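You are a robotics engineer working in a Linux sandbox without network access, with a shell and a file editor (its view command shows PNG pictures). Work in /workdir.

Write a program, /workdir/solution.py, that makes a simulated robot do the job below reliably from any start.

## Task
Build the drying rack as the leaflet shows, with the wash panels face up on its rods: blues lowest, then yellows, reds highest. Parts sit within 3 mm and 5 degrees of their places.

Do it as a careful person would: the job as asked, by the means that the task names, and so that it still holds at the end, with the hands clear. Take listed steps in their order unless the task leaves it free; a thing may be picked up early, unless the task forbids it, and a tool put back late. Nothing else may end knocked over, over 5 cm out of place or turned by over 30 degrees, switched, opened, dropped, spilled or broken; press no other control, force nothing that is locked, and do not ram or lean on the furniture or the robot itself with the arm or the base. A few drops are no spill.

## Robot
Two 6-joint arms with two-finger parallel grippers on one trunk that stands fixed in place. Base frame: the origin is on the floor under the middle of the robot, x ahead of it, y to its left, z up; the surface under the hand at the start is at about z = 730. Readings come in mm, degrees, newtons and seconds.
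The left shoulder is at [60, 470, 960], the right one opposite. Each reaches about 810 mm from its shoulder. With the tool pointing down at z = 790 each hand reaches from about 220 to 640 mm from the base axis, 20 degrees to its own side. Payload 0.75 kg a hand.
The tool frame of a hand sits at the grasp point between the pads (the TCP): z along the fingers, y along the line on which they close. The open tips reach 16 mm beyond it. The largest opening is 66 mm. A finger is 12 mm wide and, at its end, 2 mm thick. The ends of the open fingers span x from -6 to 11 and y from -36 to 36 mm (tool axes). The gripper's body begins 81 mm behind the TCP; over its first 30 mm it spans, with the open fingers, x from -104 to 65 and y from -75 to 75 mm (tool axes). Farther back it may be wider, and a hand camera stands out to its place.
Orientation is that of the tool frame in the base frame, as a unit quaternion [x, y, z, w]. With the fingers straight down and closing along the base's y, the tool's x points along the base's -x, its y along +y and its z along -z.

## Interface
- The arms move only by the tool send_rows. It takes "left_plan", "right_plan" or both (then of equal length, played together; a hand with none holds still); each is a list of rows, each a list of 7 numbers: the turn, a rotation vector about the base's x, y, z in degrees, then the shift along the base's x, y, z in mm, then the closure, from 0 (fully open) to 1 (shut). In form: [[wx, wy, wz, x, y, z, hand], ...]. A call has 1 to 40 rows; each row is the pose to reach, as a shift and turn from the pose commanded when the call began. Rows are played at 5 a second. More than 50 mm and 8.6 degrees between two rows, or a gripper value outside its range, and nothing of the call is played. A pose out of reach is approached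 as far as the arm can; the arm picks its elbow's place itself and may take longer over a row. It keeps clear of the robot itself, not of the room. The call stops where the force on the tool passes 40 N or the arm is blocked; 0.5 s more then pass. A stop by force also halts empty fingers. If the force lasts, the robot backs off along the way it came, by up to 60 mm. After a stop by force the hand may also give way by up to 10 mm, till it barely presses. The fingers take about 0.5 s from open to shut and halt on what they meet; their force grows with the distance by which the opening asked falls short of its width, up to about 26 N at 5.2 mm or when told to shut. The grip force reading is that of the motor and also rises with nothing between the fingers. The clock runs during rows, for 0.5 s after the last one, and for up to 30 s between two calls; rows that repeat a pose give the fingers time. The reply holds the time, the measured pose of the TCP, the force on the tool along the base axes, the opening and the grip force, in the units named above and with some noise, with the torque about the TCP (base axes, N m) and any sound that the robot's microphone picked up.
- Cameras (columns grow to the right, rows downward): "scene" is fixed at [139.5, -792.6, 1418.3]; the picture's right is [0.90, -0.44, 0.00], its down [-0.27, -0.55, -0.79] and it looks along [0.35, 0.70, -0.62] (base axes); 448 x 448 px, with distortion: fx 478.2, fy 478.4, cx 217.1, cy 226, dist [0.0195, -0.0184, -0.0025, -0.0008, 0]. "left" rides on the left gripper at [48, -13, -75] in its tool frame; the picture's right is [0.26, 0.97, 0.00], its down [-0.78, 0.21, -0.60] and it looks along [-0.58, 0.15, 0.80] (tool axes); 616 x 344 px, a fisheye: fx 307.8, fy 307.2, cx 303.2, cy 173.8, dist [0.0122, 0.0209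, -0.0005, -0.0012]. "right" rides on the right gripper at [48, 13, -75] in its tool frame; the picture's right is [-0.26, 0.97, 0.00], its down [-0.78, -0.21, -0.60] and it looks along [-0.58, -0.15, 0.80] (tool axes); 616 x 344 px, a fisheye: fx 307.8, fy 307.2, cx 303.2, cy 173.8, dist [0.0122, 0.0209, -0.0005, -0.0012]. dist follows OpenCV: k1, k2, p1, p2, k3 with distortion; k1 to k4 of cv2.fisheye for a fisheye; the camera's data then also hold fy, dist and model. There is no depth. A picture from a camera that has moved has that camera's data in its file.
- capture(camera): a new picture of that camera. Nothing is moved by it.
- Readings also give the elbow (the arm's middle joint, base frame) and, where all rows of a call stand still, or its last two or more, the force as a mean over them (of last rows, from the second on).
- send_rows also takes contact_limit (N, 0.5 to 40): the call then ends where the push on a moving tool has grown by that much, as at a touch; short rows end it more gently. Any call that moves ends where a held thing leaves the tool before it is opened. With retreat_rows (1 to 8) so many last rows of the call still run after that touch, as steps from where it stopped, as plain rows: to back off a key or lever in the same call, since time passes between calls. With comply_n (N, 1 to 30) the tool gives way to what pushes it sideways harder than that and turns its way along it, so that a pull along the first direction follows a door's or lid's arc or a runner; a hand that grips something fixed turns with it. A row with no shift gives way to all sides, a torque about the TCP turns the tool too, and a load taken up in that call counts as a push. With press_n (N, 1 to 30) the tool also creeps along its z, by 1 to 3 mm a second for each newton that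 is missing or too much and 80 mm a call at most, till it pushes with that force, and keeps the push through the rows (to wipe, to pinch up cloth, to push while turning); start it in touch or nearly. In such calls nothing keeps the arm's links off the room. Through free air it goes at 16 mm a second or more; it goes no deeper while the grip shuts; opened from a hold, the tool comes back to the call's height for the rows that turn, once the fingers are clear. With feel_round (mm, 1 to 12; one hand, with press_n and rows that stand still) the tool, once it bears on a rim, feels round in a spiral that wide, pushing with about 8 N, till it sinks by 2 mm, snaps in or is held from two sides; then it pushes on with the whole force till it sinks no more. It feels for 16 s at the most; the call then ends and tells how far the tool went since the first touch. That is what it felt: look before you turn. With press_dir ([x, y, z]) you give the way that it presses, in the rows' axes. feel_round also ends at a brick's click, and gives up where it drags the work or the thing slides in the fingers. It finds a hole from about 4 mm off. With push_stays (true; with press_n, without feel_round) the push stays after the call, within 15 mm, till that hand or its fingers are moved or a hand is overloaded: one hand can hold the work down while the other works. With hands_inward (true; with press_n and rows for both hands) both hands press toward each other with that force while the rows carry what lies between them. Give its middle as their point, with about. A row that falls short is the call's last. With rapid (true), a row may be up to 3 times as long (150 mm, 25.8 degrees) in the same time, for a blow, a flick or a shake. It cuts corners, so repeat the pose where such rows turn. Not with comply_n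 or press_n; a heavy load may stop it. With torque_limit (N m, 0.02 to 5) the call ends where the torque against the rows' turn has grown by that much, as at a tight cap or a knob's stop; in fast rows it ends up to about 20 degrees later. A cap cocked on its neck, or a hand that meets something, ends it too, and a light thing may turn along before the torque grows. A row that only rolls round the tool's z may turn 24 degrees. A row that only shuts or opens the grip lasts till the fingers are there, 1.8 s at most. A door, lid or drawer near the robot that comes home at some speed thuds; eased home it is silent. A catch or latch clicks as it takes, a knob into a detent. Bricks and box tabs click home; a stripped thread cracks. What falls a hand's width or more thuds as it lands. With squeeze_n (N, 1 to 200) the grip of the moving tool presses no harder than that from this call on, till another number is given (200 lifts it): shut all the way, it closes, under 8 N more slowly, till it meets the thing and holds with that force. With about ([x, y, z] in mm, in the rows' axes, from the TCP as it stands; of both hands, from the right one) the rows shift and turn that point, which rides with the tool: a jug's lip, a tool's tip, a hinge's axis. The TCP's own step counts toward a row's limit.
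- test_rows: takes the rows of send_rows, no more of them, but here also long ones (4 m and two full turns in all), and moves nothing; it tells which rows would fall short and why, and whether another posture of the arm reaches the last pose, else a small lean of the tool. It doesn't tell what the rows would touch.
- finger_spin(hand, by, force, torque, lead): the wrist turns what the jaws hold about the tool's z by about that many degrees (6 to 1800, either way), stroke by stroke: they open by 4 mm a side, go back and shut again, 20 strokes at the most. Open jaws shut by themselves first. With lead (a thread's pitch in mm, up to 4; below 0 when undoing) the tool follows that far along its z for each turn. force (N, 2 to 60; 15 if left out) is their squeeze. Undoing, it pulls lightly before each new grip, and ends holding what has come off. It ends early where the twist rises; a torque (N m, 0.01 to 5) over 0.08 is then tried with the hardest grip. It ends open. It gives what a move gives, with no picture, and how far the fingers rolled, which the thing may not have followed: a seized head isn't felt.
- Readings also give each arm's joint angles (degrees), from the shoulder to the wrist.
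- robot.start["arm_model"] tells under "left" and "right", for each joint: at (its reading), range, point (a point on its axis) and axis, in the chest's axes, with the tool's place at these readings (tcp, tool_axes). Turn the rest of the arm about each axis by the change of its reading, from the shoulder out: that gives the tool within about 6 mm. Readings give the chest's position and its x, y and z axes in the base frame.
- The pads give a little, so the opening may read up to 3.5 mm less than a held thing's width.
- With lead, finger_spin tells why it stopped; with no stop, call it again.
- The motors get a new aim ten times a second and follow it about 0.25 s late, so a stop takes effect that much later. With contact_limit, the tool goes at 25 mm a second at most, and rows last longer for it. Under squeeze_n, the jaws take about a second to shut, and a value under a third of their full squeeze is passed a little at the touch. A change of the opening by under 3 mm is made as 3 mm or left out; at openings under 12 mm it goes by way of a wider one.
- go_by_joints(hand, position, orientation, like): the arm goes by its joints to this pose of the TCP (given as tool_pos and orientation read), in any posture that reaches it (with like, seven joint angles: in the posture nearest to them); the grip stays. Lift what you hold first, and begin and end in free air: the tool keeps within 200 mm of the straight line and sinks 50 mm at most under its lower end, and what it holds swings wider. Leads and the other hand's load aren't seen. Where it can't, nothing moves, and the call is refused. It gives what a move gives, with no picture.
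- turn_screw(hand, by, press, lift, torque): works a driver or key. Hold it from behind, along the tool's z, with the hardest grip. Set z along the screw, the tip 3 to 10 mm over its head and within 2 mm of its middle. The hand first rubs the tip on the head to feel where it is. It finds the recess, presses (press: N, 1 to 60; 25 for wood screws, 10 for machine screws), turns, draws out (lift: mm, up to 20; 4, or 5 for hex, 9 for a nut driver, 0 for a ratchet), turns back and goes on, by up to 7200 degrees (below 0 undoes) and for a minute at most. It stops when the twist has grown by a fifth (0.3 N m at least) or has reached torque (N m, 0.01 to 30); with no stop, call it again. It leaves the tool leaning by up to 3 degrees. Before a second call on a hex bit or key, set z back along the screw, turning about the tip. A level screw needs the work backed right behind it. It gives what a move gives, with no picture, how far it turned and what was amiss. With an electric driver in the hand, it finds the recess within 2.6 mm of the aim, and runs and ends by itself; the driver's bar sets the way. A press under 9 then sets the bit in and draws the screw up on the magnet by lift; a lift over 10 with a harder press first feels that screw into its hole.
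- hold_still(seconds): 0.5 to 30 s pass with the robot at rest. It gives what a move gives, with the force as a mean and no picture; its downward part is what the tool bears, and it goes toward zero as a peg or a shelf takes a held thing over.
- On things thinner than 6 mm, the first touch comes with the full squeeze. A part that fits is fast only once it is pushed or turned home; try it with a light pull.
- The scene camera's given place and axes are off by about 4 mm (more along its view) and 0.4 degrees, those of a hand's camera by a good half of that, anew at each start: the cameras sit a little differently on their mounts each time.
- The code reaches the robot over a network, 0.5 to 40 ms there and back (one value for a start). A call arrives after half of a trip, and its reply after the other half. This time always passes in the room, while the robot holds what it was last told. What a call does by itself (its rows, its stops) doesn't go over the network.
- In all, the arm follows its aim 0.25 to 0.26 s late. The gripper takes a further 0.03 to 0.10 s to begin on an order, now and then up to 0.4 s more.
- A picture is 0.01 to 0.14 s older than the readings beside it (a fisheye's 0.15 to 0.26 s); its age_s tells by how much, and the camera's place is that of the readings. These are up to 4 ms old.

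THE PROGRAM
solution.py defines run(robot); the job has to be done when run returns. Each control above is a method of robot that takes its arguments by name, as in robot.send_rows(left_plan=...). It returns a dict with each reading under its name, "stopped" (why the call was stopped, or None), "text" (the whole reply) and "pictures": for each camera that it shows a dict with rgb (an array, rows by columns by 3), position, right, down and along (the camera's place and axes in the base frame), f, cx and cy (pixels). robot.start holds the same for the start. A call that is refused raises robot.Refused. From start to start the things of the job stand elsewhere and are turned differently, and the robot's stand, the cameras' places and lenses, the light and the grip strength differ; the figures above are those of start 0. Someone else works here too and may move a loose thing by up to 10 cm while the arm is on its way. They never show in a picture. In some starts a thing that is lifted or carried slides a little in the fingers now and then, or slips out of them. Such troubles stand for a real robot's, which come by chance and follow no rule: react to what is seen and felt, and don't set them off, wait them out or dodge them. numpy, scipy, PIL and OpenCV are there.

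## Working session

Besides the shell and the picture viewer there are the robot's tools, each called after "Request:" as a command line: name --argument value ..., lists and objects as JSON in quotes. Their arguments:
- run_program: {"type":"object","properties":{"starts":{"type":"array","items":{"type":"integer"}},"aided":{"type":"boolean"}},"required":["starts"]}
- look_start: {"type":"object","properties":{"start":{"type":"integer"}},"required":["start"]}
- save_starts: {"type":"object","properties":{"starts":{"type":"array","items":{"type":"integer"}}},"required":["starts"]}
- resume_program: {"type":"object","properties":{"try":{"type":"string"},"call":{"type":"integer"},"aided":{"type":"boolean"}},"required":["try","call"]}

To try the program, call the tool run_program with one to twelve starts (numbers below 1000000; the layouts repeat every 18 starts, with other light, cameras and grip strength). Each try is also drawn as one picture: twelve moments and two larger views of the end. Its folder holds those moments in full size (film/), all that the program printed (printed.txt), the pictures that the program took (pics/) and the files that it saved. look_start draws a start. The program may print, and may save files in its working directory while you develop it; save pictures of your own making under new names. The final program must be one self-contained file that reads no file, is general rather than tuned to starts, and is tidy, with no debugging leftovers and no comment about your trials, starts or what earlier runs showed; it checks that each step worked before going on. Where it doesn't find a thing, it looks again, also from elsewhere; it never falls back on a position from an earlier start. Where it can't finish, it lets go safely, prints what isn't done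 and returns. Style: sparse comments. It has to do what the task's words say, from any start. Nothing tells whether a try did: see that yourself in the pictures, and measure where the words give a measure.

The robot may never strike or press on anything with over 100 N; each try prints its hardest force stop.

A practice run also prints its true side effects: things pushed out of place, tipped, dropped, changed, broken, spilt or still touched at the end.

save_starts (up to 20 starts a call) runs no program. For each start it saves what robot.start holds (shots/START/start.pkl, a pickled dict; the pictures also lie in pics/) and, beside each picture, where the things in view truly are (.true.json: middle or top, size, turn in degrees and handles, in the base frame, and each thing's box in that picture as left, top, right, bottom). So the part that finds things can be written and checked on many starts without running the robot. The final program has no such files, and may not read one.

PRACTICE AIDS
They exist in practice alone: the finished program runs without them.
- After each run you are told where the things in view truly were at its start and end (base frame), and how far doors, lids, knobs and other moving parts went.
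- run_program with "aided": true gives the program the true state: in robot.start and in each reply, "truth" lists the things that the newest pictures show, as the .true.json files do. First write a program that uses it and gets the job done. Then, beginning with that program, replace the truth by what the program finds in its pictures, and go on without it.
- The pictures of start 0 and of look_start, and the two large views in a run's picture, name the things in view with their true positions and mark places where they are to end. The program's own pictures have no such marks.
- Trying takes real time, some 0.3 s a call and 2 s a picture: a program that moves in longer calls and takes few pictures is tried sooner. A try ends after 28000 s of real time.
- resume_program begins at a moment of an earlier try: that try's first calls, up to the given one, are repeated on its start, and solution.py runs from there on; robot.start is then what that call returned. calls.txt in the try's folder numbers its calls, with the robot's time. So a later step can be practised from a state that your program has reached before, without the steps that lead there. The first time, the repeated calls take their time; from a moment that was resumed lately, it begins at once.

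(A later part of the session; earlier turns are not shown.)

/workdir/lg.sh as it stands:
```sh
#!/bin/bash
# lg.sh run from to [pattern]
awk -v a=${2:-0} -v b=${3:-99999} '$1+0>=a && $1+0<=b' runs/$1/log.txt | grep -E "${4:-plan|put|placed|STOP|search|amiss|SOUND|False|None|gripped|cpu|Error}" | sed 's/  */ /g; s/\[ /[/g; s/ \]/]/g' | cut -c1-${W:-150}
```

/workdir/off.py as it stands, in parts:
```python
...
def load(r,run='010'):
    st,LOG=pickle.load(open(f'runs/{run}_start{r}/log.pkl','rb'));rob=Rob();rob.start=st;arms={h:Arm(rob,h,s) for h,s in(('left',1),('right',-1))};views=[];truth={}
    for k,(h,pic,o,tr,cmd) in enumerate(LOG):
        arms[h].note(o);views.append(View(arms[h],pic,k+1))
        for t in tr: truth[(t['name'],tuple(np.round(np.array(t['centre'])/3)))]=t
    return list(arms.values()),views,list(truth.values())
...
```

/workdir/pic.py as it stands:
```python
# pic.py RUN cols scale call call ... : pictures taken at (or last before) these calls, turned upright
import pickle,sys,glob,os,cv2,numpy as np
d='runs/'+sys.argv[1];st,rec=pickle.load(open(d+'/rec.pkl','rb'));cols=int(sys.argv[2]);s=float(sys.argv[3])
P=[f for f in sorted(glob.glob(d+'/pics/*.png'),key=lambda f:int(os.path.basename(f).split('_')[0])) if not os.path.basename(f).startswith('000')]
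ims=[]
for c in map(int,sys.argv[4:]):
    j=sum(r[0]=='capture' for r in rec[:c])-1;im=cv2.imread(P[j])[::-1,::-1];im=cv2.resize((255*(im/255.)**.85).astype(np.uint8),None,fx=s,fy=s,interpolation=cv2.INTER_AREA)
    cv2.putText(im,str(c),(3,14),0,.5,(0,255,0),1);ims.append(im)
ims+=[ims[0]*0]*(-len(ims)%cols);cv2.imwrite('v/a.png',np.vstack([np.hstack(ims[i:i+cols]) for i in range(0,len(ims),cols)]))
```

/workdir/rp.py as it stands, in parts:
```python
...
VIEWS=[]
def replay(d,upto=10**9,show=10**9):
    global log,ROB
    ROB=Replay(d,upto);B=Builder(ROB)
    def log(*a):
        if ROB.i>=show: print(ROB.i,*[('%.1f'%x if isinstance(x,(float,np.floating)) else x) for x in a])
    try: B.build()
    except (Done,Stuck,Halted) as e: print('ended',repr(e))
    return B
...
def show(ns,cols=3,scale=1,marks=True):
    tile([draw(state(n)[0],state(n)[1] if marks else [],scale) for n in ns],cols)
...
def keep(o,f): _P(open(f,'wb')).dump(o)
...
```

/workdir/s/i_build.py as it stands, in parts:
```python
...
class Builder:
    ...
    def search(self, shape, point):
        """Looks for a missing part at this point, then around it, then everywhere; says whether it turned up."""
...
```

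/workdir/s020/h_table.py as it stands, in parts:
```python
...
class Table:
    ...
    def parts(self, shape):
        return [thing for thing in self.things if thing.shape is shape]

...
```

```bash
cd /workdir && W=175 ./lg.sh 020_start45 300 420 'plan|put|placed|STOP|search|amiss|SOUND|False|None|gripped|look|seen'
```

```text
301 look 76 left [-0.1 -0.5 -0.2 -0.1 0. 0.] [0. 0. 0.] s85/24 s54/71 s95/56 s87/44
303 look 77 left [-0.2 -0.3 0.2 -0. -0. -0.] [-0.1 0.4 -0.2] p74/95 p72/127 s83/83 s70/70 s85/97 s78/107 s87/37 r90/46 r95/66 s86/69
310 put [0.5 3.7 13.7 0.6 0.3 0.2]
313 look 78 left [-0.1 -0.2 0.4 -0. -0. -0.1] [-0.2 1.2 0.1] m93/26 p50/102 p72/132 s89/88 s75/70 s85/100 s87/109 s92/38 r100/21 r79/47 r94/71 s78/69
319 put [0.9 0.1 13.7 -0.1 -0.3 -0.]
322 look 79 left [-0.1 -0.3 0.4 -0. 0. -0.1] [-0.1 0.2 0.1] m91/33 p50/104 p76/139 s84/91 s60/70 s86/102 s87/112 s84/36 r112/22 r81/47 r92/68 s30/71
327 put [-2.2 3.4 18.8 0.7 0.6 0.]
330 look 80 left [0.1 -0.2 -0.2 0. -0. 0.] [0.1 -0.3 -0.1] m94/31 p41/112 p18/147 s87/83 s46/69 s89/101 s84/112 s83/33 r75/26 r86/49 r92/74 s88/74
330 base amiss
332 look 81 left [0. -0.2 0. 0. 0.1 0.] [0.3 -0. -0.2] m96/31 b69/42 p21/44 s92/135 s41/57 s87/91 s91/31 s87/65 c87/36 c94/33 r116/57 r77/38 r80/28 s80/43
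334 look 82 left [-0.2 0.2 -0.3 -0. -0. 0.] [-0.6 2. 0.] p86/35 p54/95 s92/111 s38/58 c66/39 r113/30 r116/58 r130/47 r107/39 s60/42
339 put [-1.7 1.4 15.7 0.4 0.1 0.2]
342 look 83 left [0.1 -0.4 -0.3 0. 0. 0.] [-0. -0. 0.1] m94/32 p25/110 p31/145 s84/95 s41/58 s91/105 s86/116 s90/27 r85/26 r71/47 r81/65 s90/72
342 base amiss
344 look 84 left [0.1 -0.1 -0.1 0. 0.1 0.] [0.2 -0.1 0.] m96/30 b65/48 p33/48 s91/134 s74/71 s87/91 s90/40 s90/61 c92/37 c94/33 r113/57 r96/36 r72/27 s78/39
346 look 85 left [-0.2 0.2 -0.3 -0. 0. 0.1] [-0.3 3. -0.1] p86/36 p52/95 s92/112 s79/71 c81/41 r109/30 r116/57 r130/47 r118/36 s37/42
352 put [0.5 1. 12.8 0. -0. -0.1]
355 look 86 left [0.1 -0.3 0.1 0. -0. 0.] [-0.1 -0.3 0.1] m95/39 p23/118 p30/147 s86/101 s45/71 s91/112 s87/136 s88/23 r87/27 r82/47 r104/55 s89/80
355 base amiss
357 look 87 left [0.3 -0. -0.2 -0. 0. 0.] [0.1 -0.2 0.1] m97/42 b79/59 p40/51 s90/169 s74/72 s91/128 s90/86 s73/86 c92/22 c88/58 r119/69 r45/52 r57/38 s81/46
359 look 88 left [-0.4 0.3 -0.1 -0.1 -0. 0.1] [-1.3 3.2 -0.1] m87/27 p65/42 p67/97 s92/90 s38/72 s92/104 r118/25 r119/71 r128/61 r76/69
366 put [1.2 -0.4 11.1 -0. -0.2 -0.]
367 to False 0.8 [498. 330.9 742.]
369 look 89 left [0. -0.5 -0.2 -0. -0. -0.] [0. 0. 0.] s54/72 s83/39 r113/62
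369 to False 0.8 [477.9 271.2 742.]
377 look 90 left [0.4 -0.4 -0.4 0.1 -0. -0.1] [0. 0. 0.] m86/48 s53/160 s86/55 s75/141 r127/80 r130/67 r129/80
377 seen side True [97.9 77.1] [92. 68.] [0. 1. -0.2 0.2 -0. 0.4]
377 placed [478. 272.1 759.8]
377 plan the left side, 54 mm up 5.4 True left from [478. 272.1 759.8] grasp [1.4 0. 35. 0. -12. 0.] 38
379 look 91 left [0.2 -0.4 -0.2 -0. 0.1 0.] [-0.6 -0.1 -0.1] m93/27 b88/22 s93/62 s92/116 s96/53 s96/56
379 seen side True [95.5 90.7] [64. 52.] [-0.2 -0.1 0.1 -0.1 0. 0.1]
384 gripped 14.8 [0.6 -1. -0.1 -0.2 -0.2 -0.1]
386 look 92 left [-0.1 -0.2 -0.4 -0. 0. 0.1] [0. 0. 0.] s55/71 s96/60 s95/39
388 look 93 left [0. -0.2 -0.2 0.1 -0. -0.1] [0.2 0.3 0.2] p27/92 p24/123 s87/77 s86/72 s82/92 s82/103 s76/38 r74/45 r126/23 r96/89 s83/74
388 base amiss
390 look 94 left [-0.1 -0.2 -0.2 -0. 0. -0.] [0.7 -0.1 0.] b83/62 p41/27 p94/100 s90/137 s85/71 s76/177 s83/69 s92/67 c96/120
392 look 95 left [-0.1 -0. -0.3 0. 0.1 -0.] [-0.4 2.3 -0.2] m97/32 b32/33 p42/86 s92/117 s69/71 s65/25 c93/66 r124/49 r49/28 s64/63
397 put [0.9 -0.3 2.4 -0. 0. -0.]
402 look 96 left [-0.1 0.2 -0.4 -0. 0. 0.] [0.1 -0.6 0.1] m92/78 b83/80 p49/187 p35/148 s95/123 s82/185 s92/119 s91/82 s80/100 c98/54 r129/46 r67/60 r68/58 s71/78
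402 seen side True [80.6 94.5] [96. 89.] [0.2 -0. 0.1 -0.2 0. 0.4]
402 seen rod True [92.2 125.2] [28. 31.] [-0.1 5.1 -0. 0. -0. -0.]
402 seen rod True [91.9 68.6] [31. 30.] [0. 7.2 0. -0. -0. 0.]
402 seen panel True [93.3 98.] [88. 49.] [-0.2 5.6 0. 0.1 -0. 0.]
402 seen panel True [77.3 92.6] [126. 25.] [0.2 5.6 -0.2 -0.1 0.1 -0.3]
405 look 97 right [0.1 -0.5 0.1 -0.2 0. -0.] [-0.2 0.8 -0.1] m96/29 b83/152 p47/136 p93/89 p81/165 c95/98 r83/42 r110/37 s85/162
407 look 98 right [-0.2 -0.3 -0.7 -0.1 -0.1 0.1] [-0.6 -0.2 -0.2] m89/46 p32/162 s85/123 s91/135 s93/139 s66/31 c98/53 r132/40
407 seen rod True [110.6 103.6] [64. 55.] [-0. 0.3 0. 0. -0. -0.]
407 seen rod True [98. 88.2] [48. 54.] [0.1 0.1 0. -0. -0. 0.1]
407 seen panel True [90.4 95.9] [185. 96.] [-0.2 1. 0.8 -0.1 0.1 0.2]
407 seen panel True [76. 94.7] [202. 93.] [-0.2 1.1 0.5 -0. 0.1 0.3]
409 look 99 right [-0.2 -0.4 -0. -0.1 -0.1 -0.] [0.2 0. 0.1] m89/26 b94/104 p88/187 p88/187 p90/155 s86/156 s63/43 c95/120 r50/35 r117/62 r122/55 s91/135
412 look 100 left [-0.3 0.2 -0.2 -0. 0. -0.] [-0.3 -0.7 -0.1] m70/44 b80/155 p80/33 p83/201 s92/138 s78/183 s91/53 s77/103 r87/49 r116/64 r123/56 r128/34 r128/35 s80/122
412 seen rod True [107.4 123.2] [133. 114.] [0.1 0.4 0. 0. -0. 0.]
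412 seen rod True [117.6 103.5] [110. 108.] [0.1 -0.1 0. 0. 0. -0.]
412 seen panel True [88.3 95.9] [356. 146.] [-0.1 0. 0.2 0. 0. -0.]
412 seen panel True [80.5 97.1] [476. 207.] [-0.2 0.5 0.3 0.3 0.1 0.3]
412 placed [0.5 0.1 0.1 -0.2 0. 0.1]
412 plan None 5.4 False left from [452.5 44.3 813.5] grasp [1.4 0. 35. 0. -12. 0.] 38
414 look 101 left [0. -0.4 -0.2 0. -0. -0.] [0.7 0.3 0.2] m90/40 p93/85 p72/73 s92/151 s72/117 s86/149 s80/158 s79/45 r108/54 s87/52
414 seen side True [69.1 88.9] [66. 52.] [0.1 0.1 0.1 -0.1 -0.1 -0.1]
419 gripped 14.8 [-0.7 -0.2 -0.2 0. 0.3 -0.2]
```

```bash
cd /workdir && W=175 ./lg.sh 020_start45 295 367 'settle|put|in hand| to '; python - <<'E'
import pickle,numpy as np
st,rec=pickle.load(open('runs/020_start45/rec.pkl','rb'))
for i in range(303,328):
    n,k,o=rec[i]
    if n!='capture':
        print(i+1,len(k.get('left_plan',[])),{a:b for a,b in k.items() if 'plan' not in a},o['left_tool_pos'],o['left_force'],o['left_joint angles'])
print(rec[309][2]['text'])
E
```

```text
295 settle [1.2 2.1 -0.2 0.2 0. 0.]
296 settle [0.4 -1.5 -0.6 0.1 -0.2 0.1]
297 settle [0.6 0.1 -0.1 -0.1 -0.1 0.1]
301 in hand [94.1 73.2] [32. 39.] [2.1 0.1 -2.5 -0.6 1.5 -0.3]
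301 to True 0.9 [452.2 43.6 795.5]
303 in hand [90.9 75.6] [31. 39.] [-0. 0. 0.1 -0.3 0.1 -0.]
303 to True 0.8 [452.4 44. 795.5]
305 settle [4.2 3.5 -2.8 0.2 0.2 0.3]
306 settle [1.5 0.9 -0.7 0.1 0.1 0.3]
307 settle [-0.4 -1.3 -1.3 -0.2 0.1 -0.2]
308 settle [-0.8 1.3 -1. 0.1 -0. -0.2]
309 settle [-0.2 -0.1 -0.9 -0.1 -0. -0.]
310 put [0.5 3.7 13.7 0.6 0.3 0.2]
311 to True 0.8 [452.4 44. 795.5]
313 in hand [97. 82.9] [31. 39.] [0.2 0.1 -0. -0.3 1. 0.1]
313 to True 0.8 [452. 45.2 795.5]
315 settle [2. -0. 0.9 -0.2 -0.4 -0.1]
316 settle [-0.8 1.3 -2.9 0.3 0.4 -0.1]
317 settle [-0.6 0.7 -2.4 0.2 0.1 0.2]
318 settle [-0.5 0.4 -1.7 0.2 0.2 0.]
319 put [0.9 0.1 13.7 -0.1 -0.3 -0.]
320 to True 0.8 [452. 45.2 795.5]
322 in hand [90.6 78.] [30. 39.] [0.7 0.1 -0. -0.2 1.3 0.]
322 to True 0.8 [451.8 45.4 795.5]
324 settle [2.7 4.9 -6.6 0.7 0.7 -0.]
325 settle [-0.1 1.8 -5.8 0.2 -0. 0.5]
326 settle [1.3 3.9 -6.2 0.5 0.2 0.6]
327 put [-2.2 3.4 18.8 0.7 0.6 0.]
328 to True 0.8 [451.8 45.4 795.5]
330 in hand [93.9 75.6] [31. 39.] [2.4 -0.2 4.1 -0. 2.2 0.]
334 to True 0.8 [452.5 45.1 795.5]
336 settle [-1.3 3.1 -5. 0.8 0.3 0.1]
337 settle [1.6 1.9 -4.8 0.2 0.2 0.1]
338 settle [1.6 1.9 -4.7 0.3 0.3 0.2]
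339 put [-1.7 1.4 15.7 0.4 0.1 0.2]
340 to True 0.8 [452.5 45.1 795.5]
342 in hand [91.2 78.] [32. 39.] [0.8 0.4 4.1 0.2 0.7 -0.4]
346 to True 0.7 [453. 45.3 795.5]
348 settle [1.8 0.7 0.5 0.2 0. -0.2]
349 settle [-0.8 -1. -0.6 -0.2 0.1 0.2]
350 settle [-0.5 0.8 -0.4 -0. 0.2 0.]
351 settle [-0.4 0.2 -0.3 0. 0. -0.2]
352 put [0.5 1. 12.8 0. -0. -0.1]
353 to True 0.7 [453. 45.3 795.5]
355 in hand [80. 85.4] [33. 39.] [-0.8 -0. 2.3 0.4 -0.4 0.2]
359 to True 0.7 [452.7 45. 795.5]
361 settle [-1.9 -1.3 -0.4 -0. 0.2 -0.5]
362 settle [1.6 1.5 -0.6 -0.1 -0. 0.3]
363 settle [0.3 0.9 -0.6 0. 0.1 0.]
364 settle [1.1 1.2 -0.6 0. 0.1 -0.1]
365 settle [-0.9 -0.2 -0.6 0.2 0.1 -0.1]
366 put [1.2 -0.4 11.1 -0. -0.2 -0.]
367 to False 0.8 [498. 330.9 742.]
304 8 {} [460.1, 44.9, 855.4] [0.1, -0.7, 1.0] [50.3, 45.8, 0.0, 59.3, -11.7, 64.7, 53.8]
305 11 {} [452.1, 38.3, 844.2] [-0.7, -0.6, 3.1] [51.4, 46.5, 0.0, 60.3, -11.9, 63.2, 54.0]
306 12 {} [454.8, 40.9, 842.0] [-1.2, -0.3, 7.9] [51.0, 46.8, 0.0, 60.1, -11.8, 63.3, 53.7]
307 12 {} [456.8, 43.1, 842.6] [-3.0, 2.1, 4.8] [50.8, 46.8, 0.0, 59.9, -12.0, 63.6, 53.9]
308 12 {} [457.2, 40.5, 842.3] [-1.9, 1.2, 7.0] [50.8, 47.2, 0.0, 59.2, -11.8, 63.8, 53.8]
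309 12 {} [456.6, 42.0, 842.2] [-2.3, -0.3, 7.8] [50.8, 46.9, 0.0, 59.7, -11.8, 63.6, 53.7]
310 14 {'press_n': 3, 'press_dir': [0, 0, -1]} [457.1, 45.2, 842.5] [0.5, 0.3, 3.5] [50.6, 46.9, 0.0, 59.6, -11.9, 64.3, 53.7]
311 4 {} [456.3, 45.1, 858.1] [-0.3, -0.4, -2.2] [50.6, 46.5, 0.0, 57.2, -11.3, 68.0, 52.7]
312 8 {} [381.4, 44.8, 900.0] [4.3, -3.5, -0.5] [57.2, 33.5, 0.0, 72.7, -12.7, 66.1, 59.9]
314 8 {} [456.9, 45.2, 857.8] [-0.1, 0.0, 0.4] [50.7, 44.2, 0.0, 62.0, -12.5, 62.6, 54.5]
315 11 {} [453.5, 43.0, 840.3] [-0.7, 1.4, 1.9] [51.1, 46.1, 0.0, 61.8, -12.6, 62.0, 54.8]
316 12 {} [456.2, 41.7, 844.2] [-0.9, -0.8, 3.1] [51.1, 45.8, 0.0, 61.7, -12.8, 61.6, 55.0]
317 12 {} [456.1, 42.3, 843.7] [-1.6, 0.7, 3.3] [51.0, 45.9, 0.0, 61.6, -12.7, 61.8, 54.5]
318 12 {} [455.9, 42.6, 843.0] [-0.3, 0.0, 4.4] [51.0, 45.9, 0.0, 61.7, -12.8, 61.6, 54.8]
319 14 {'press_n': 3, 'press_dir': [0, 0, -1]} [456.2, 43.1, 842.5] [0.4, -2.2, 3.5] [51.0, 45.9, 0.0, 61.9, -13.0, 61.5, 54.9]
320 4 {} [456.2, 44.6, 859.4] [-0.9, -0.1, -2.2] [50.9, 45.4, 0.0, 59.2, -12.4, 65.8, 53.9]
321 8 {} [380.1, 43.2, 901.1] [2.1, -3.6, -1.1] [57.7, 32.9, 0.0, 73.7, -13.6, 64.8, 60.9]
323 8 {} [457.1, 47.9, 860.0] [0.5, 0.3, 0.7] [50.9, 43.1, 0.0, 63.9, -13.6, 61.1, 55.5]
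324 11 {} [451.3, 38.2, 848.2] [-1.4, -1.6, 8.3] [52.0, 44.5, 0.0, 63.7, -14.4, 59.7, 56.9]
325 12 {} [454.2, 41.4, 847.3] [-3.8, -0.2, 13.5] [51.5, 44.8, 0.0, 63.1, -13.8, 60.5, 55.4]
326 12 {} [452.8, 39.3, 847.7] [-3.6, 0.4, 16.0] [51.7, 44.6, 0.0, 63.5, -13.9, 60.0, 55.8]
327 14 {'press_n': 3, 'press_dir': [0, 0, -1]} [453.3, 46.3, 847.7] [-1.2, -0.7, 2.4] [51.3, 44.6, 0.0, 63.4, -13.9, 61.5, 55.6]
328 4 {} [456.6, 50.4, 864.1] [0.1, 0.1, -2.5] [50.7, 44.5, 0.0, 60.1, -13.1, 66.3, 54.3]
time_s: 709.1
left_tool_pos: [457.1, 45.2, 842.5]
left_orientation: [0.011, 0.992, -0.003, 0.126]
left_force: [0.5, 0.3, 3.5]
left_mean force: [-0.62, -0.2, 3.76]
left_wrist_torque: [0.03, -0.06, 0.02]
left_opening: 14.8
left_grip_force: 33.0
left_joint angles: [50.6, 46.9, 0.0, 59.6, -11.9, 64.3, 53.7]
left_elbow: [225.2, 269.0, 1121.0]
right_tool_pos: [301.5, -325.6, 977.5]
right_orientation: [0.017, 1.0, -0.006, 0.0]
right_force: [0.5, 0.6, 0.1]
right_mean force: [0.38, 0.29, -0.07]
right_wrist_torque: [-0.02, -0.02, 0.04]
right_opening: 65.8
right_grip_force: 0.1
right_joint angles: [31.3, -11.9, 0.0, 119.1, -0.6, 73.2, 33.4]
right_elbow: [57.0, -472.1, 1266.0]
left joints allow a turn about the tool's z of: [230.0, -120.0]
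chest position: [0.0, -0.0, 960.0]
chest axes: [[1.0, 0.0, 0.0], [0.0, 1.0, 0.0], [0.0, 0.0, 1.0]]
```

```bash
cd /workdir && cat off.py; cat > t41.py <<'E'
exec(open('rp.py').read())
B=replay('020_start45',upto=367)
keep([x for x in VIEWS if x[0].number>=72],'st/v45.pkl')
show([76,77,79,80,83,86],2,1.2)
E
export OMP_NUM_THREADS=1; time python t41.py
```

```text
# offline harness
import pickle,glob,time,sys,os,collections
import numpy as np
np.set_printoptions(precision=1,suppress=True,linewidth=220)
QUIET=False;SEARCHES=[];REC=[];VIEWS=[]
def log(*a):
    if not QUIET: print(*[('%.1f'%x if isinstance(x,(float,np.floating)) else x) for x in a])
for f in sorted(glob.glob('s/[a-y]_*.py')): exec(compile(open(f).read(),f,'exec'))
RUNS=[0,19,38,61,80,100,120,140,161]
class Rob: pass
def load(r,run='010'):
    st,LOG=pickle.load(open(f'runs/{run}_start{r}/log.pkl','rb'));rob=Rob();rob.start=st;arms={h:Arm(rob,h,s) for h,s in(('left',1),('right',-1))};views=[];truth={}
    for k,(h,pic,o,tr,cmd) in enumerate(LOG):
        arms[h].note(o);views.append(View(arms[h],pic,k+1))
        for t in tr: truth[(t['name'],tuple(np.round(np.array(t['centre'])/3)))]=t
    return list(arms.values()),views,list(truth.values())
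def draw(view,things,scale=2,mask=False):
    im=cv2.resize((255*(view.image[:,:,::-1]/65280.)**.8).astype(np.uint8),None,fx=scale,fy=scale,interpolation=cv2.INTER_CUBIC)
    if mask:
        cs,_=cv2.findContours(view.clear,cv2.RETR_LIST,cv2.CHAIN_APPROX_NONE);cv2.drawContours(im,[((c+.5)*scale).astype(np.int32) for c in cs],-1,(255,0,255),1)
    for t in things:
        if not in_sight(view,t): continue
        e=Edges(view,t,things)
        if not len(e): continue
        d=e.match(2)
        for u,ok in zip((e.uv+.5)*scale-.5,np.abs(d)<1+e.slop): cv2.circle(im,(int(round(u[0]*16)),int(round(u[1]*16))),16,(0,255,0) if ok else (0,0,255),-1,cv2.LINE_AA,4)
    return im[::-1,::-1]
def tile(ims,cols,out='v/a.png'):
    ims=list(ims)+[ims[0]*0]*(-len(ims)%cols);cv2.imwrite(out,np.vstack([np.hstack(ims[i:i+cols]) for i in range(0,len(ims),cols)]))
SH={s.name:s for s in(BODY,MAT,BASE,SIDE,ROD,PANEL,CAP,LEAFLET,STANDS[ROD][0],STANDS[PANEL][0])}
def restore(r):
    arms,views,truth=load(r);E,TH=pickle.load(open(f'v/full{r}.pkl','rb'));tb=Table(arms)
    for a,e in zip(arms,E): a.error=e
    for n,T,c in TH:
        t=Thing(SH[n],T);t.colour=c;(tb.things if len(t.shape.samples) else tb.fixtures).append(t)
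    tb.mat,tb.base=tb.things[:2];tb.stands=[(ROD if t.shape.name=='cradles' else PANEL,t.T) for t in tb.fixtures if t.shape.name in ("cradles","bars")]
    return tb,views,truth
ended Done()
real	1m15.928s
user	1m14.784s
sys	0m0.854s
```

View /workdir/v/a.png

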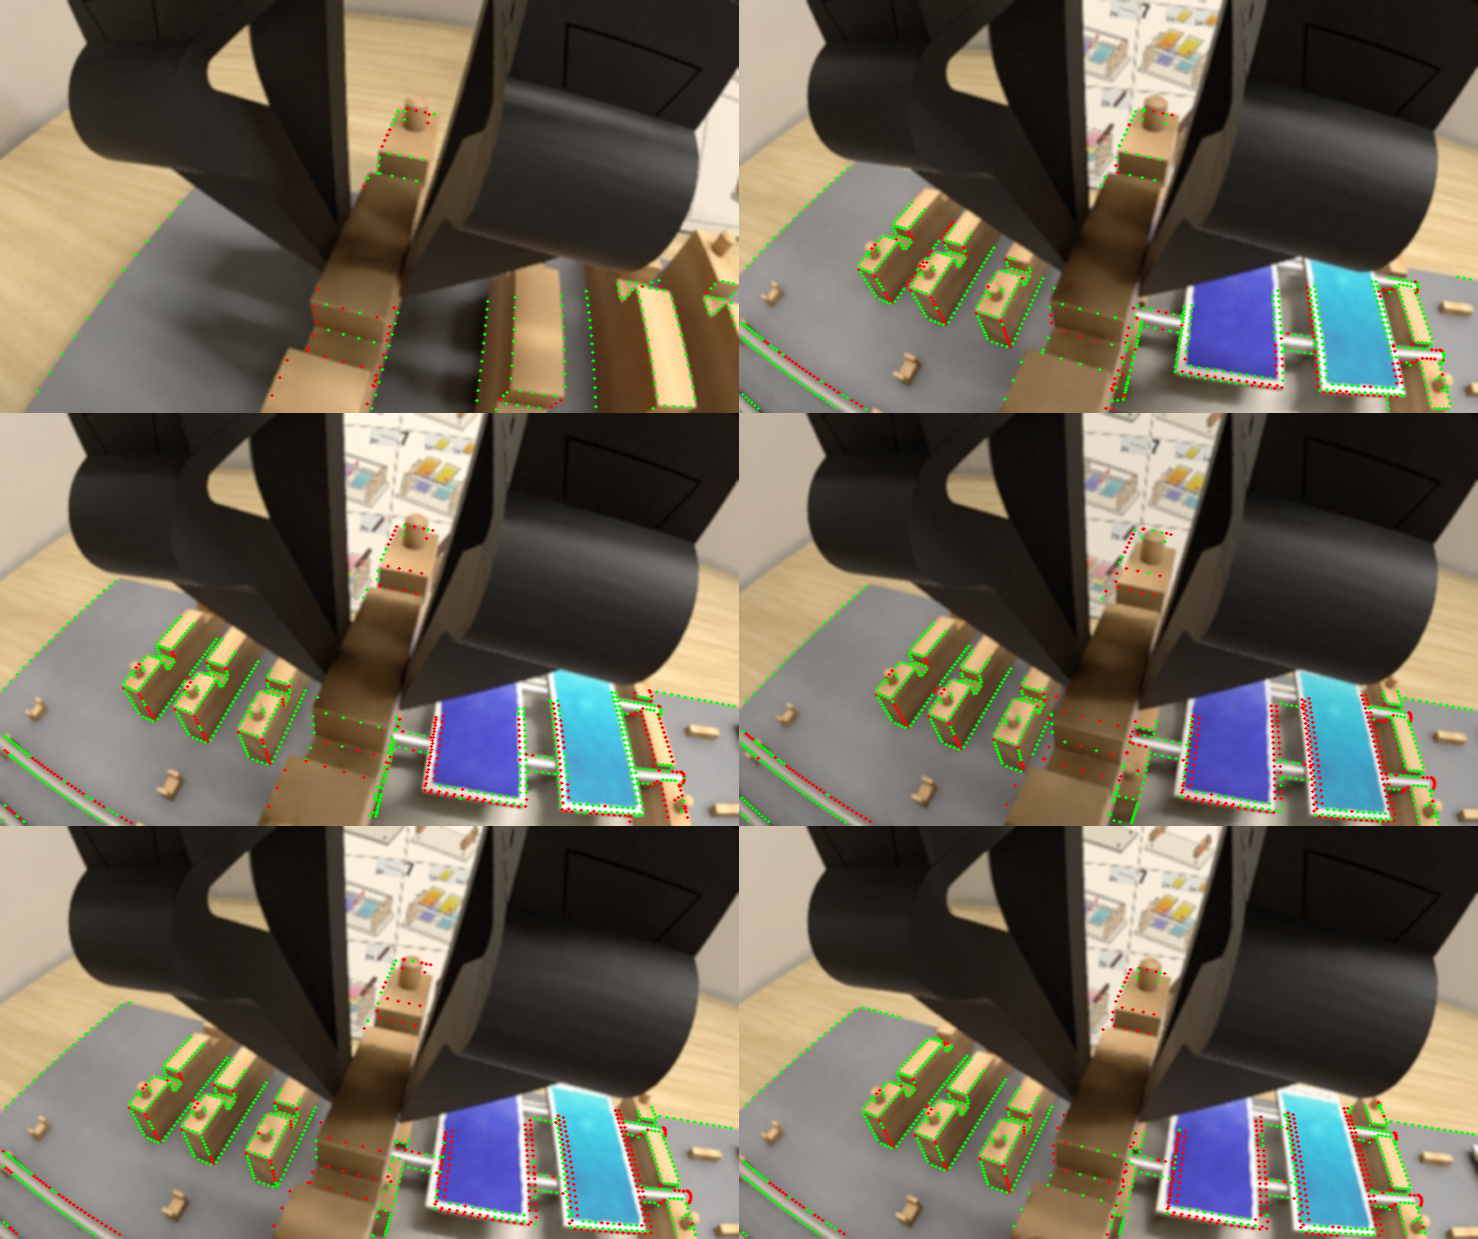

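```bash
cd /workdir
grep -n "plan the left ultra" runs/020_start40/log.txt | cut -c1-170; W=150 ./lg.sh 020_start40 255 345 'plan|put|placed|settle|in hand|seen|gripped| to '
```

```text
194:249 plan the left ultramarine panel, 52 mm up 23.8 True right from [ 463.  -328.6  753.5] grasp [-53.5   0.   10.9   0.  -42.    0. ] 66.0
295:357 plan the left ultramarine panel, 52 mm up 23.7 True right from [ 462.5 -327.6  753.4] grasp [-53.5   0.   10.9   0.  -42.    0. ] 66.0
399:481 plan the left ultramarine panel, 52 mm up 23.7 True right from [ 462.5 -328.4  753.4] grasp [-53.5   0.   10.9   0.  -42.    0. ] 66.0
502:594 plan the left ultramarine panel, 52 mm up 23.5 True right from [ 462.7 -328.4  753.4] grasp [-53.5   0.   10.9   0.  -42.    0. ] 66.0
534:629 plan the left ultramarine panel, 52 mm up 18.6 True right from [595.4  -4.4 796.9] grasp [-53.5   0.   10.9   0.  -42.    0. ] 66.0
562:655 plan the left ultramarine panel, 52 mm up 21.3 True right from [599.3  -9.5 797.1] grasp [-53.5   0.   10.9   0.  -42.    0. ] 60
588:679 plan the left ultramarine panel, 52 mm up 23.0 True right from [592.3  -8.2 797. ] grasp [-53.5   0.   10.9   0.  -42.    0. ] 66.0
255 settle [0.1 0.3 -0.9 0.6 0. 0.1]
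257 gripped 51.1 [0. -1.1 -0.7 -0.4 0.1 0.3]
259 in hand [72.9 69.] [94. 56.] [-1.1 -0.8 0.3 1.2 -0.1 0.8]
259 to True 5.4 [599. -4.9 794.4]
261 in hand [91.7 69.5] [94. 57.] [-0.1 -0.4 0.5 0.4 0.1 0.7]
261 to True 5.2 [598.6 -6.7 794.4]
263 settle [-1.5 -1.1 -5.3 -0.8 0.6 0.4]
264 settle [0.5 -0.7 0.1 0.3 0. -0.4]
265 settle [-0.1 1.1 1. 0.3 -0.2 -0.1]
266 settle [-0. 1. 1.4 0.5 -0.2 0.]
267 settle [1.4 0.8 1.6 0.3 -0.1 0.1]
268 settle [1.8 -0.1 0.5 0.2 -0.1 -0.1]
269 settle [0.8 0.9 1.2 0.3 0. 0.2]
269 put [-0.8 -1.1 2.3 -0.3 -0. -0.2]
270 to True 5.2 [598.6 -6.7 794.4]
272 in hand [89.6 66.1] [94. 57.] [-0.9 0.1 -0.7 -0.4 -1.3 0.]
272 to True 5.3 [600. -7.5 794.5]
274 settle [-1.1 -2.8 -5.4 -0.5 0.4 -0.1]
275 settle [-1.3 2. 1.4 0.4 -0.4 0.5]
276 settle [0.2 -0.7 1.3 0.1 -0.1 -0.1]
276 put [0.2 1.3 2.1 -0.1 0.1 0.1]
277 to True 5.3 [600. -7.5 794.5]
279 in hand [86.9 74.6] [97. 57.] [-4. -0.1 2.3 -0.2 -0.1 0.1]
279 to True 5.3 [601. -7.9 794.5]
281 settle [-1.9 -0.1 -1.6 -0. 0. -0.1]
282 settle [0.4 -0.7 -0.2 -0.1 0.4 -0.3]
283 settle [-0.9 -2. -4.1 -0.6 0.7 -0.1]
284 settle [0.3 1.6 -0.5 0. -0.3 0.1]
285 settle [0.2 0.5 0.9 0.2 0. 0.3]
285 put [0.1 -1. 2.6 -0.2 -0. -0.3]
290 seen panel True [79.9 92.4] [137. 64.] [-3.9 0.7 0.2 0.1 -0.1 -0.1]
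290 seen side True [94.9 78.] [57. 57.] [-0.2 0.1 -0. 0. -0. -0.1]
290 seen side True [92.3 85.3] [50. 32.] [-0.1 -0. 0. -0. -0.1 0.1]
290 seen rod True [123. 137.6] [66. 21.] [0. -2.1 -0. -0. -0. -0.]
290 seen rod False [125.4 36.3] [69. 23.] [-0. -0. -0. -0. 0. -0.]
293 seen panel True [80.8 89.2] [274. 128.] [-0.3 -0.5 0.6 -0.1 0.2 0.2]
293 seen rod True [115. 110.2] [138. 56.] [-0.2 -6.9 -0. -0. 0. 0.]
296 seen panel True [86.2 85.1] [411. 192.] [-0.1 -0.1 0.1 -0. 0.1 -0.1]
296 seen rod True [121.9 111.7] [199. 74.] [-0.2 0.1 -0. 0. 0. 0.]
296 placed [-4.2 -0.8 0.9 0.1 0.1 0.]
296 plan None 23.5 False right from [596.7 -8.7 796.9] grasp [-53.5 0. 10.9 0. -42. 0.] 66.0
298 seen panel True [88.7 68.2] [104. 42.] [-0.4 -0. 0.2 0. -0. 0.]
300 settle [1.7 -2.5 -0.3 -0. 0.2 -0.2]
301 settle [-0.5 0.4 -0.4 0.1 -0. -0.1]
303 gripped 50.9 [-0.5 -0. -0.1 -0. 0.2 -0.2]
305 in hand [87.2 65.5] [92. 56.] [0. 0.1 -0.2 0.4 -0.2 0.5]
305 to False 10.1 [463. -328.6 752.]
307 in hand [82.8 75.4] [91. 55.] [0.1 -0.1 -0.2 0. -0. 0.]
307 to False 10.1 [463. -328.6 752.]
309 settle [0.7 -1.3 -0.7 0.2 -0. 0.1]
314 seen panel True [96.4 97.] [137. 64.] [-0.6 1. -0.1 0. 0.2 -0.]
314 placed [462.5 -327.6 753.4]
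314 plan the near rod, 48 mm up 8.4 True right from [573.1 -50.2 789.4] grasp [-1. 0. 10.4 0. -22. 0.] 28
316 seen rod None [130.9 141.1] [66. 9.] [-0.1 0. -0. -0. -0. 0.]
321 seen rod True [129.1 103.] [69. 35.] [0. -0.1 0. 0. 0. 0.]
327 seen rod True [125.2 117.3] [266. 102.] [-0. -0.1 0. 0. 0. 0.1]
333 seen rod True [122.8 126.2] [432. 147.] [-0.1 -0.1 0.1 0. 0. 0.1]
336 settle [1.6 1.3 0.8 0.1 -0.1 0.2]
337 settle [-2. 1.2 -1.1 0.1 0.2 -0.1]
338 settle [-1. 0.4 -0.1 -0.1 0. 0.1]
340 gripped 8.3 [-0.6 -0.6 -1.7 -0.4 0.3 -0.2]
342 to True 2.2 [572.3 -44.2 789.5]
344 to True 2.3 [572.3 -42.8 789.5]
```

```bash
cd /workdir && W=170 ./lg.sh 020_start37 905 1010 'plan|placed|found|STOP|search|seen|SOUND'; python pic.py 020_start37 2 1 921 923 925 927
```

```text
907 seen rod True [105.6 87.8] [81. 12.] [0. -0.2 0. -0. 0. 0.2]
916 STOPPED stopped in row 7 (left hand): the held thing left the tool; the commanded pose is now the measured one
919 search rod [421.3 135.9 752.]
925 found rod [113.4 118.7] 75.7 [435.1 189.5 745.7] [-0. 0. 79.4] True
929 seen rod True [121.2 124.8] [144. 35.] [-0.4 -0. -0. 0. -0. -0.3]
929 seen cap True [99. 88.1] [100. 40.] [0.4 0.4 -0.2 0.2 -0. 0.5]
929 seen rod True [121.2 133.9] [111. 12.] [-0.2 -0.5 0. 0. -0. -0.3]
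929 plan the far rod, 120 mm up 24.9 False left from [434.7 189.5 745.7] grasp [-22. 0. 13.5 0. 0. 0.] 28
931 seen rod True [79. 76.3] [82. 12.] [-0. -0.7 0. -0. 0. 0.3]
953 seen rod True [131.3 91.8] [82. 36.] [-0.4 0.2 -0. 0. 0. -0.1]
953 placed [400.7 -49.6 753.4]
953 plan the far rod, 120 mm up 11.6 True right from [400.7 -49.6 753.4] grasp [-26. 0. 10.4 0. -22. 0.] 28
955 seen rod True [128. 106.9] [79. 11.] [0.9 0.1 0. 0. -0. -0.3]
989 seen rod True [110.6 53.6] [99. 48.] [-0.1 0.1 -0. -0. -0. -0.]
989 seen panel True [80.8 60.3] [118. 56.] [-0.1 -0. 0.1 0.1 0.1 -0.5]
989 seen side True [78.9 78.5] [93. 91.] [-1. 0.3 0.1 -0. 0.2 -0.4]
989 seen side True [76.4 85.7] [87. 75.] [-0. 0.1 -0.3 0.1 0. -0.3]
989 placed [-0.1 -0.5 -0. -0. 0. -0.]
989 plan the near rod, 120 mm up inf False left from [460.9 91.2 745.] grasp [3. 0. 10. 0. 0. 0.] 28
989 plan None 11.0 False left from [490.8 31.8 750.6] grasp [-39. 0. 20.9 0. -12. 0.] 26
991 seen cap True [93.3 90.] [87. 8.] [-0.6 -0.1 -0. -0. -0. -0.5]
1009 seen cap True [99. 88.5] [96. 24.] [0.2 0.1 -0.2 0.2 -0.1 -0.]
1009 placed [573.7 218.1 750.8]
1009 plan the near rod, 120 mm up inf False left from [460.9 91.2 745.] grasp [3. 0. 10. 0. 0. 0.] 28
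1009 plan None 9.2 False right from [488.7 -132.4 751.] grasp [-39. 0. 20.9 0. -12. 0.] 38
```

View /workdir/v/a.png

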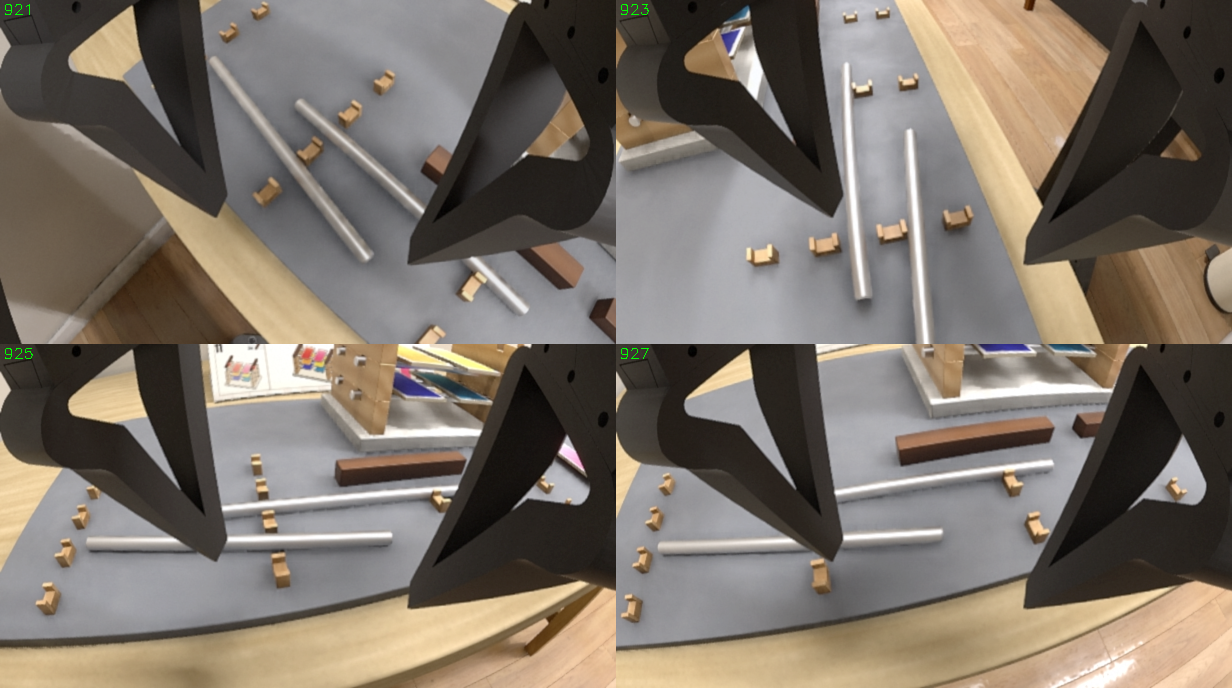

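```bash
cd /workdir && W=150 ./lg.sh 020_start45 612 800 'plan|placed|found.*True|STOP|search|seen.*(False|None)|SOUND|amiss|gripped'; python pic.py 020_start45 3 0.8 623 629 631 633 700 722 728 736 742 744 756 760
```

```text
613 placed [298.3 -36.5 759.9]
613 plan the right side, 54 mm up 4.4 True right from [298.3 -36.5 759.9] grasp [3. 0. 34.5 0. 0. 0.] 38
621 gripped 14.8 [2. -0.1 0.9 0.4 -0. 0.2]
624 STOPPED stopped in row 13 (right hand): the held thing left the tool; the commanded pose is now the measured one
624 SOUND ['heard: thud']
627 search side [354. -79.2 752.]
703 plan the right side, 54 mm up 12.8 False left from [473. 167.2 760.] grasp [-11. 0. 34.5 0. 0. 0.] 38
711 gripped 14.8 [-0.1 -1.4 0.1 -0.3 0.1 0.1]
725 seen side False [30.2 34.1] [94. 89.] [-4.3 -3.9 -0.1 -0.1 -0.1 0.1]
728 base amiss
737 seen side False [33.3 25.] [58. 74.] [3.3 -3.1 0. -0.1 0. -0.5]
740 seen side False [39.5 29.9] [150. 145.] [-0.7 -0.6 0.1 0.1 0. -0.4]
740 placed [297.7 -51.1 760.]
740 search side [297.7 -51.1 760.]
746 found side [96.1 89.2] 56.0 [351.3 -118.7 767.1] [86.8 28. 28.] True
746 found side [84.1 86.1] 48.4 [292.3 -53.3 766.1] [-4.9 -3.1 -79.9] True
748 seen rod None [106.1 76.3] [9. 12.] [-0.2 1.1 -0. 0. 0. -0.]
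748 seen panel False [15.5 21.5] [108. 63.] [4.6 4.3 0.2 0. -0.2 1.3]
750 seen panel False [13.3 18.] [216. 126.] [4.3 4.4 0.3 0. -0.2 1.]
752 seen panel False [13.7 16.1] [348. 159.] [4.4 4.3 0.2 0.1 -0.3 1.]
754 search panel [448.9 -81.9 795.9]
760 found panel [89.7 84.6] 52.7 [464.9 -76. 796.9] [0.3 0.3 11.2] True
762 seen rod None [106.3 50.] [19. 0.] [-0. 0. -0. 0. -0. -0.]
767 plan None 5.4 False left from [450.2 44. 813.7] grasp [1.4 0. 35. 0. -12. 0.] 38
774 gripped 14.8 [0.5 -1.5 1. -0.3 -0.1 -0.]
787 placed [477.4 224.5 759.8]
787 plan the right phthalo panel, 52 mm up 8.9 True right from [464.9 -76. 797.] grasp [-13.1 0. 11.9 0. -12. 0.] 66.0
794 gripped 50.8 [0.1 -0. 0.9 0. 0.2 0.5]
```

View /workdir/v/a.png

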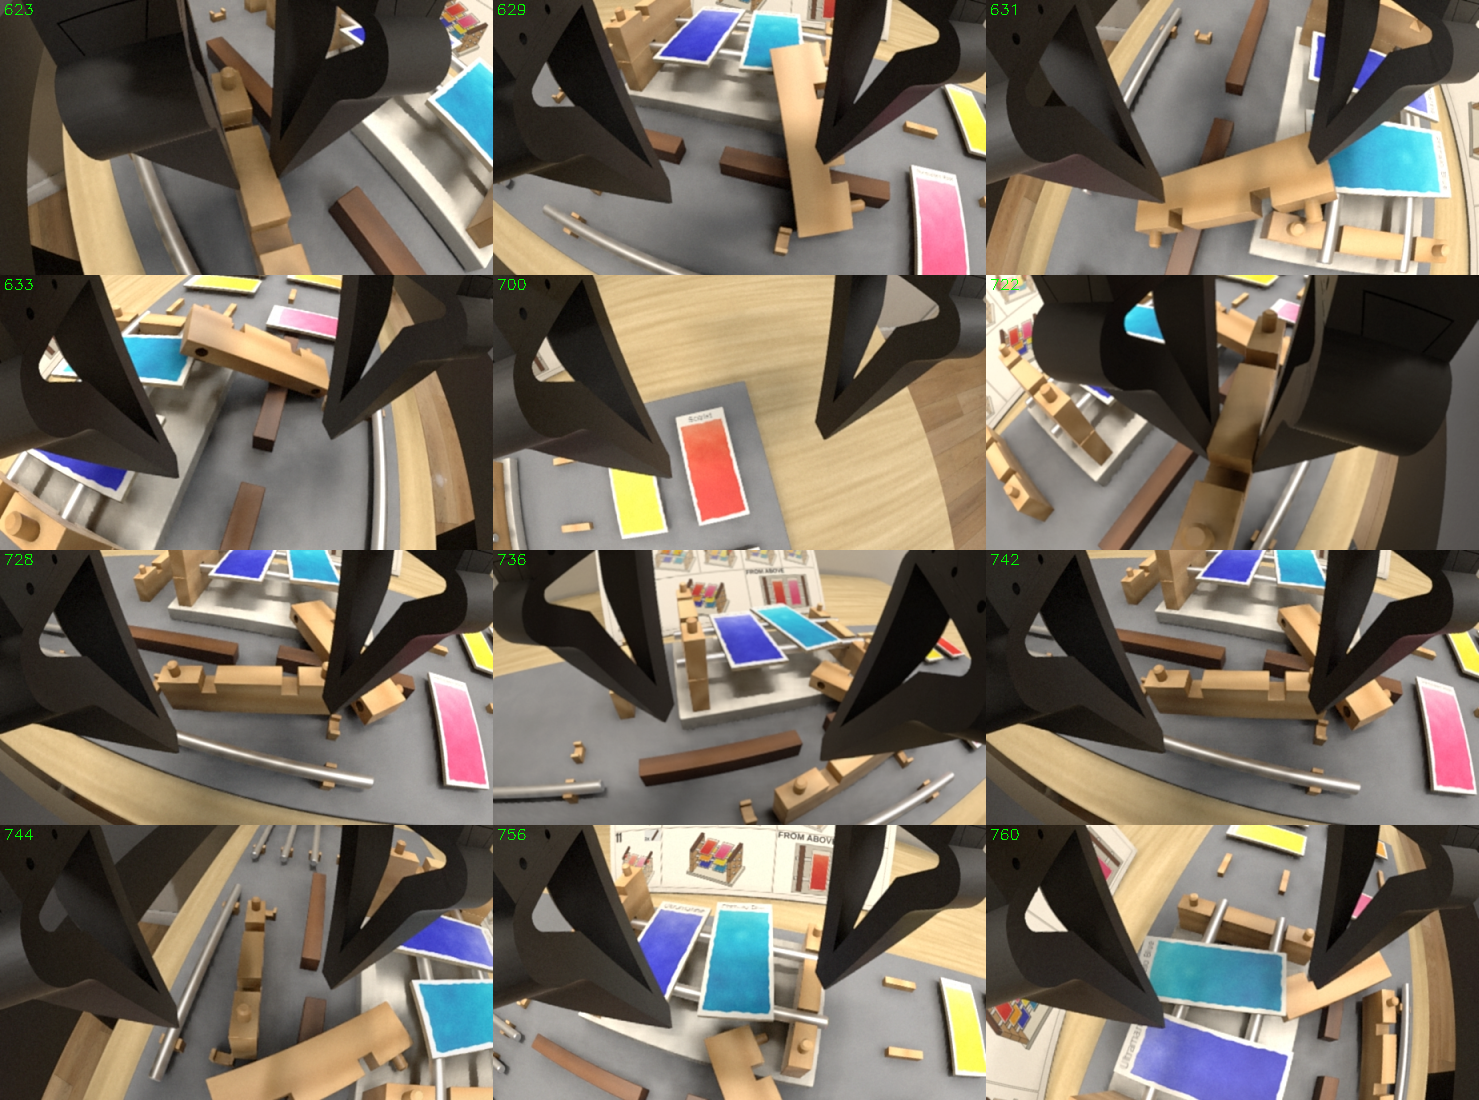

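```bash
cd /workdir
cat > t42.py <<'E'
import re,glob,sys,numpy as np
np.set_printoptions(precision=1,suppress=True,linewidth=200)
F=[];L=[];N=[]
for f in glob.glob('runs/%s_start*/log.txt'%sys.argv[1]):
    seq=[]
    for l in open(f):
        if ' settle ' in l: seq.append([float(x) for x in re.search(r'\[(.*?)\]',l).group(1).split()])
        else:
            if seq and ' put ' in l: F.append(seq[0]);L+=seq[1:];N.append(len(seq))
            seq=[]
F=np.array(F);L=np.array(L)
for n,A in(('first',F),('later',L)):
    print(n,len(A))
    for k in range(6): print('  ',k,np.percentile(A[:,k],[0,1,5,25,50,75,95,99,100]))
print(np.bincount(N))
E
python t42.py 020
```

```text
first 377
   0 [-4.5 -3.2 -1.9 -0.6  0.5  1.6  2.9  4.2  5.7]
   1 [-7.3 -4.5 -2.9 -1.1  0.1  1.5  3.2  4.1  4.9]
   2 [-9.6 -7.  -4.1 -1.1  0.1  1.1  2.2  3.4  5.1]
   3 [-0.9 -0.7 -0.4 -0.1  0.   0.2  0.4  0.7  0.8]
   4 [-0.7 -0.5 -0.3 -0.1  0.   0.2  0.5  0.7  1. ]
   5 [-0.7 -0.6 -0.4 -0.1  0.   0.2  0.5  0.7  0.8]
later 1017
   0 [-2.9 -2.2 -1.3 -0.6  0.   0.6  1.4  1.9  3.6]
   1 [-3.3 -2.  -1.5 -0.6  0.   0.6  1.7  2.4  4.7]
   2 [-6.2 -4.1 -2.4 -1.1 -0.1  0.8  2.   2.8  6. ]
   3 [-0.7 -0.5 -0.3 -0.1  0.   0.1  0.3  0.5  0.8]
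   4 [-0.7 -0.5 -0.3 -0.1  0.   0.1  0.3  0.5  0.7]
   5 [-0.5 -0.4 -0.3 -0.1  0.   0.1  0.3  0.5  0.6]
[ 0 14 83 96 83 46 28 23  2  1  1]
```

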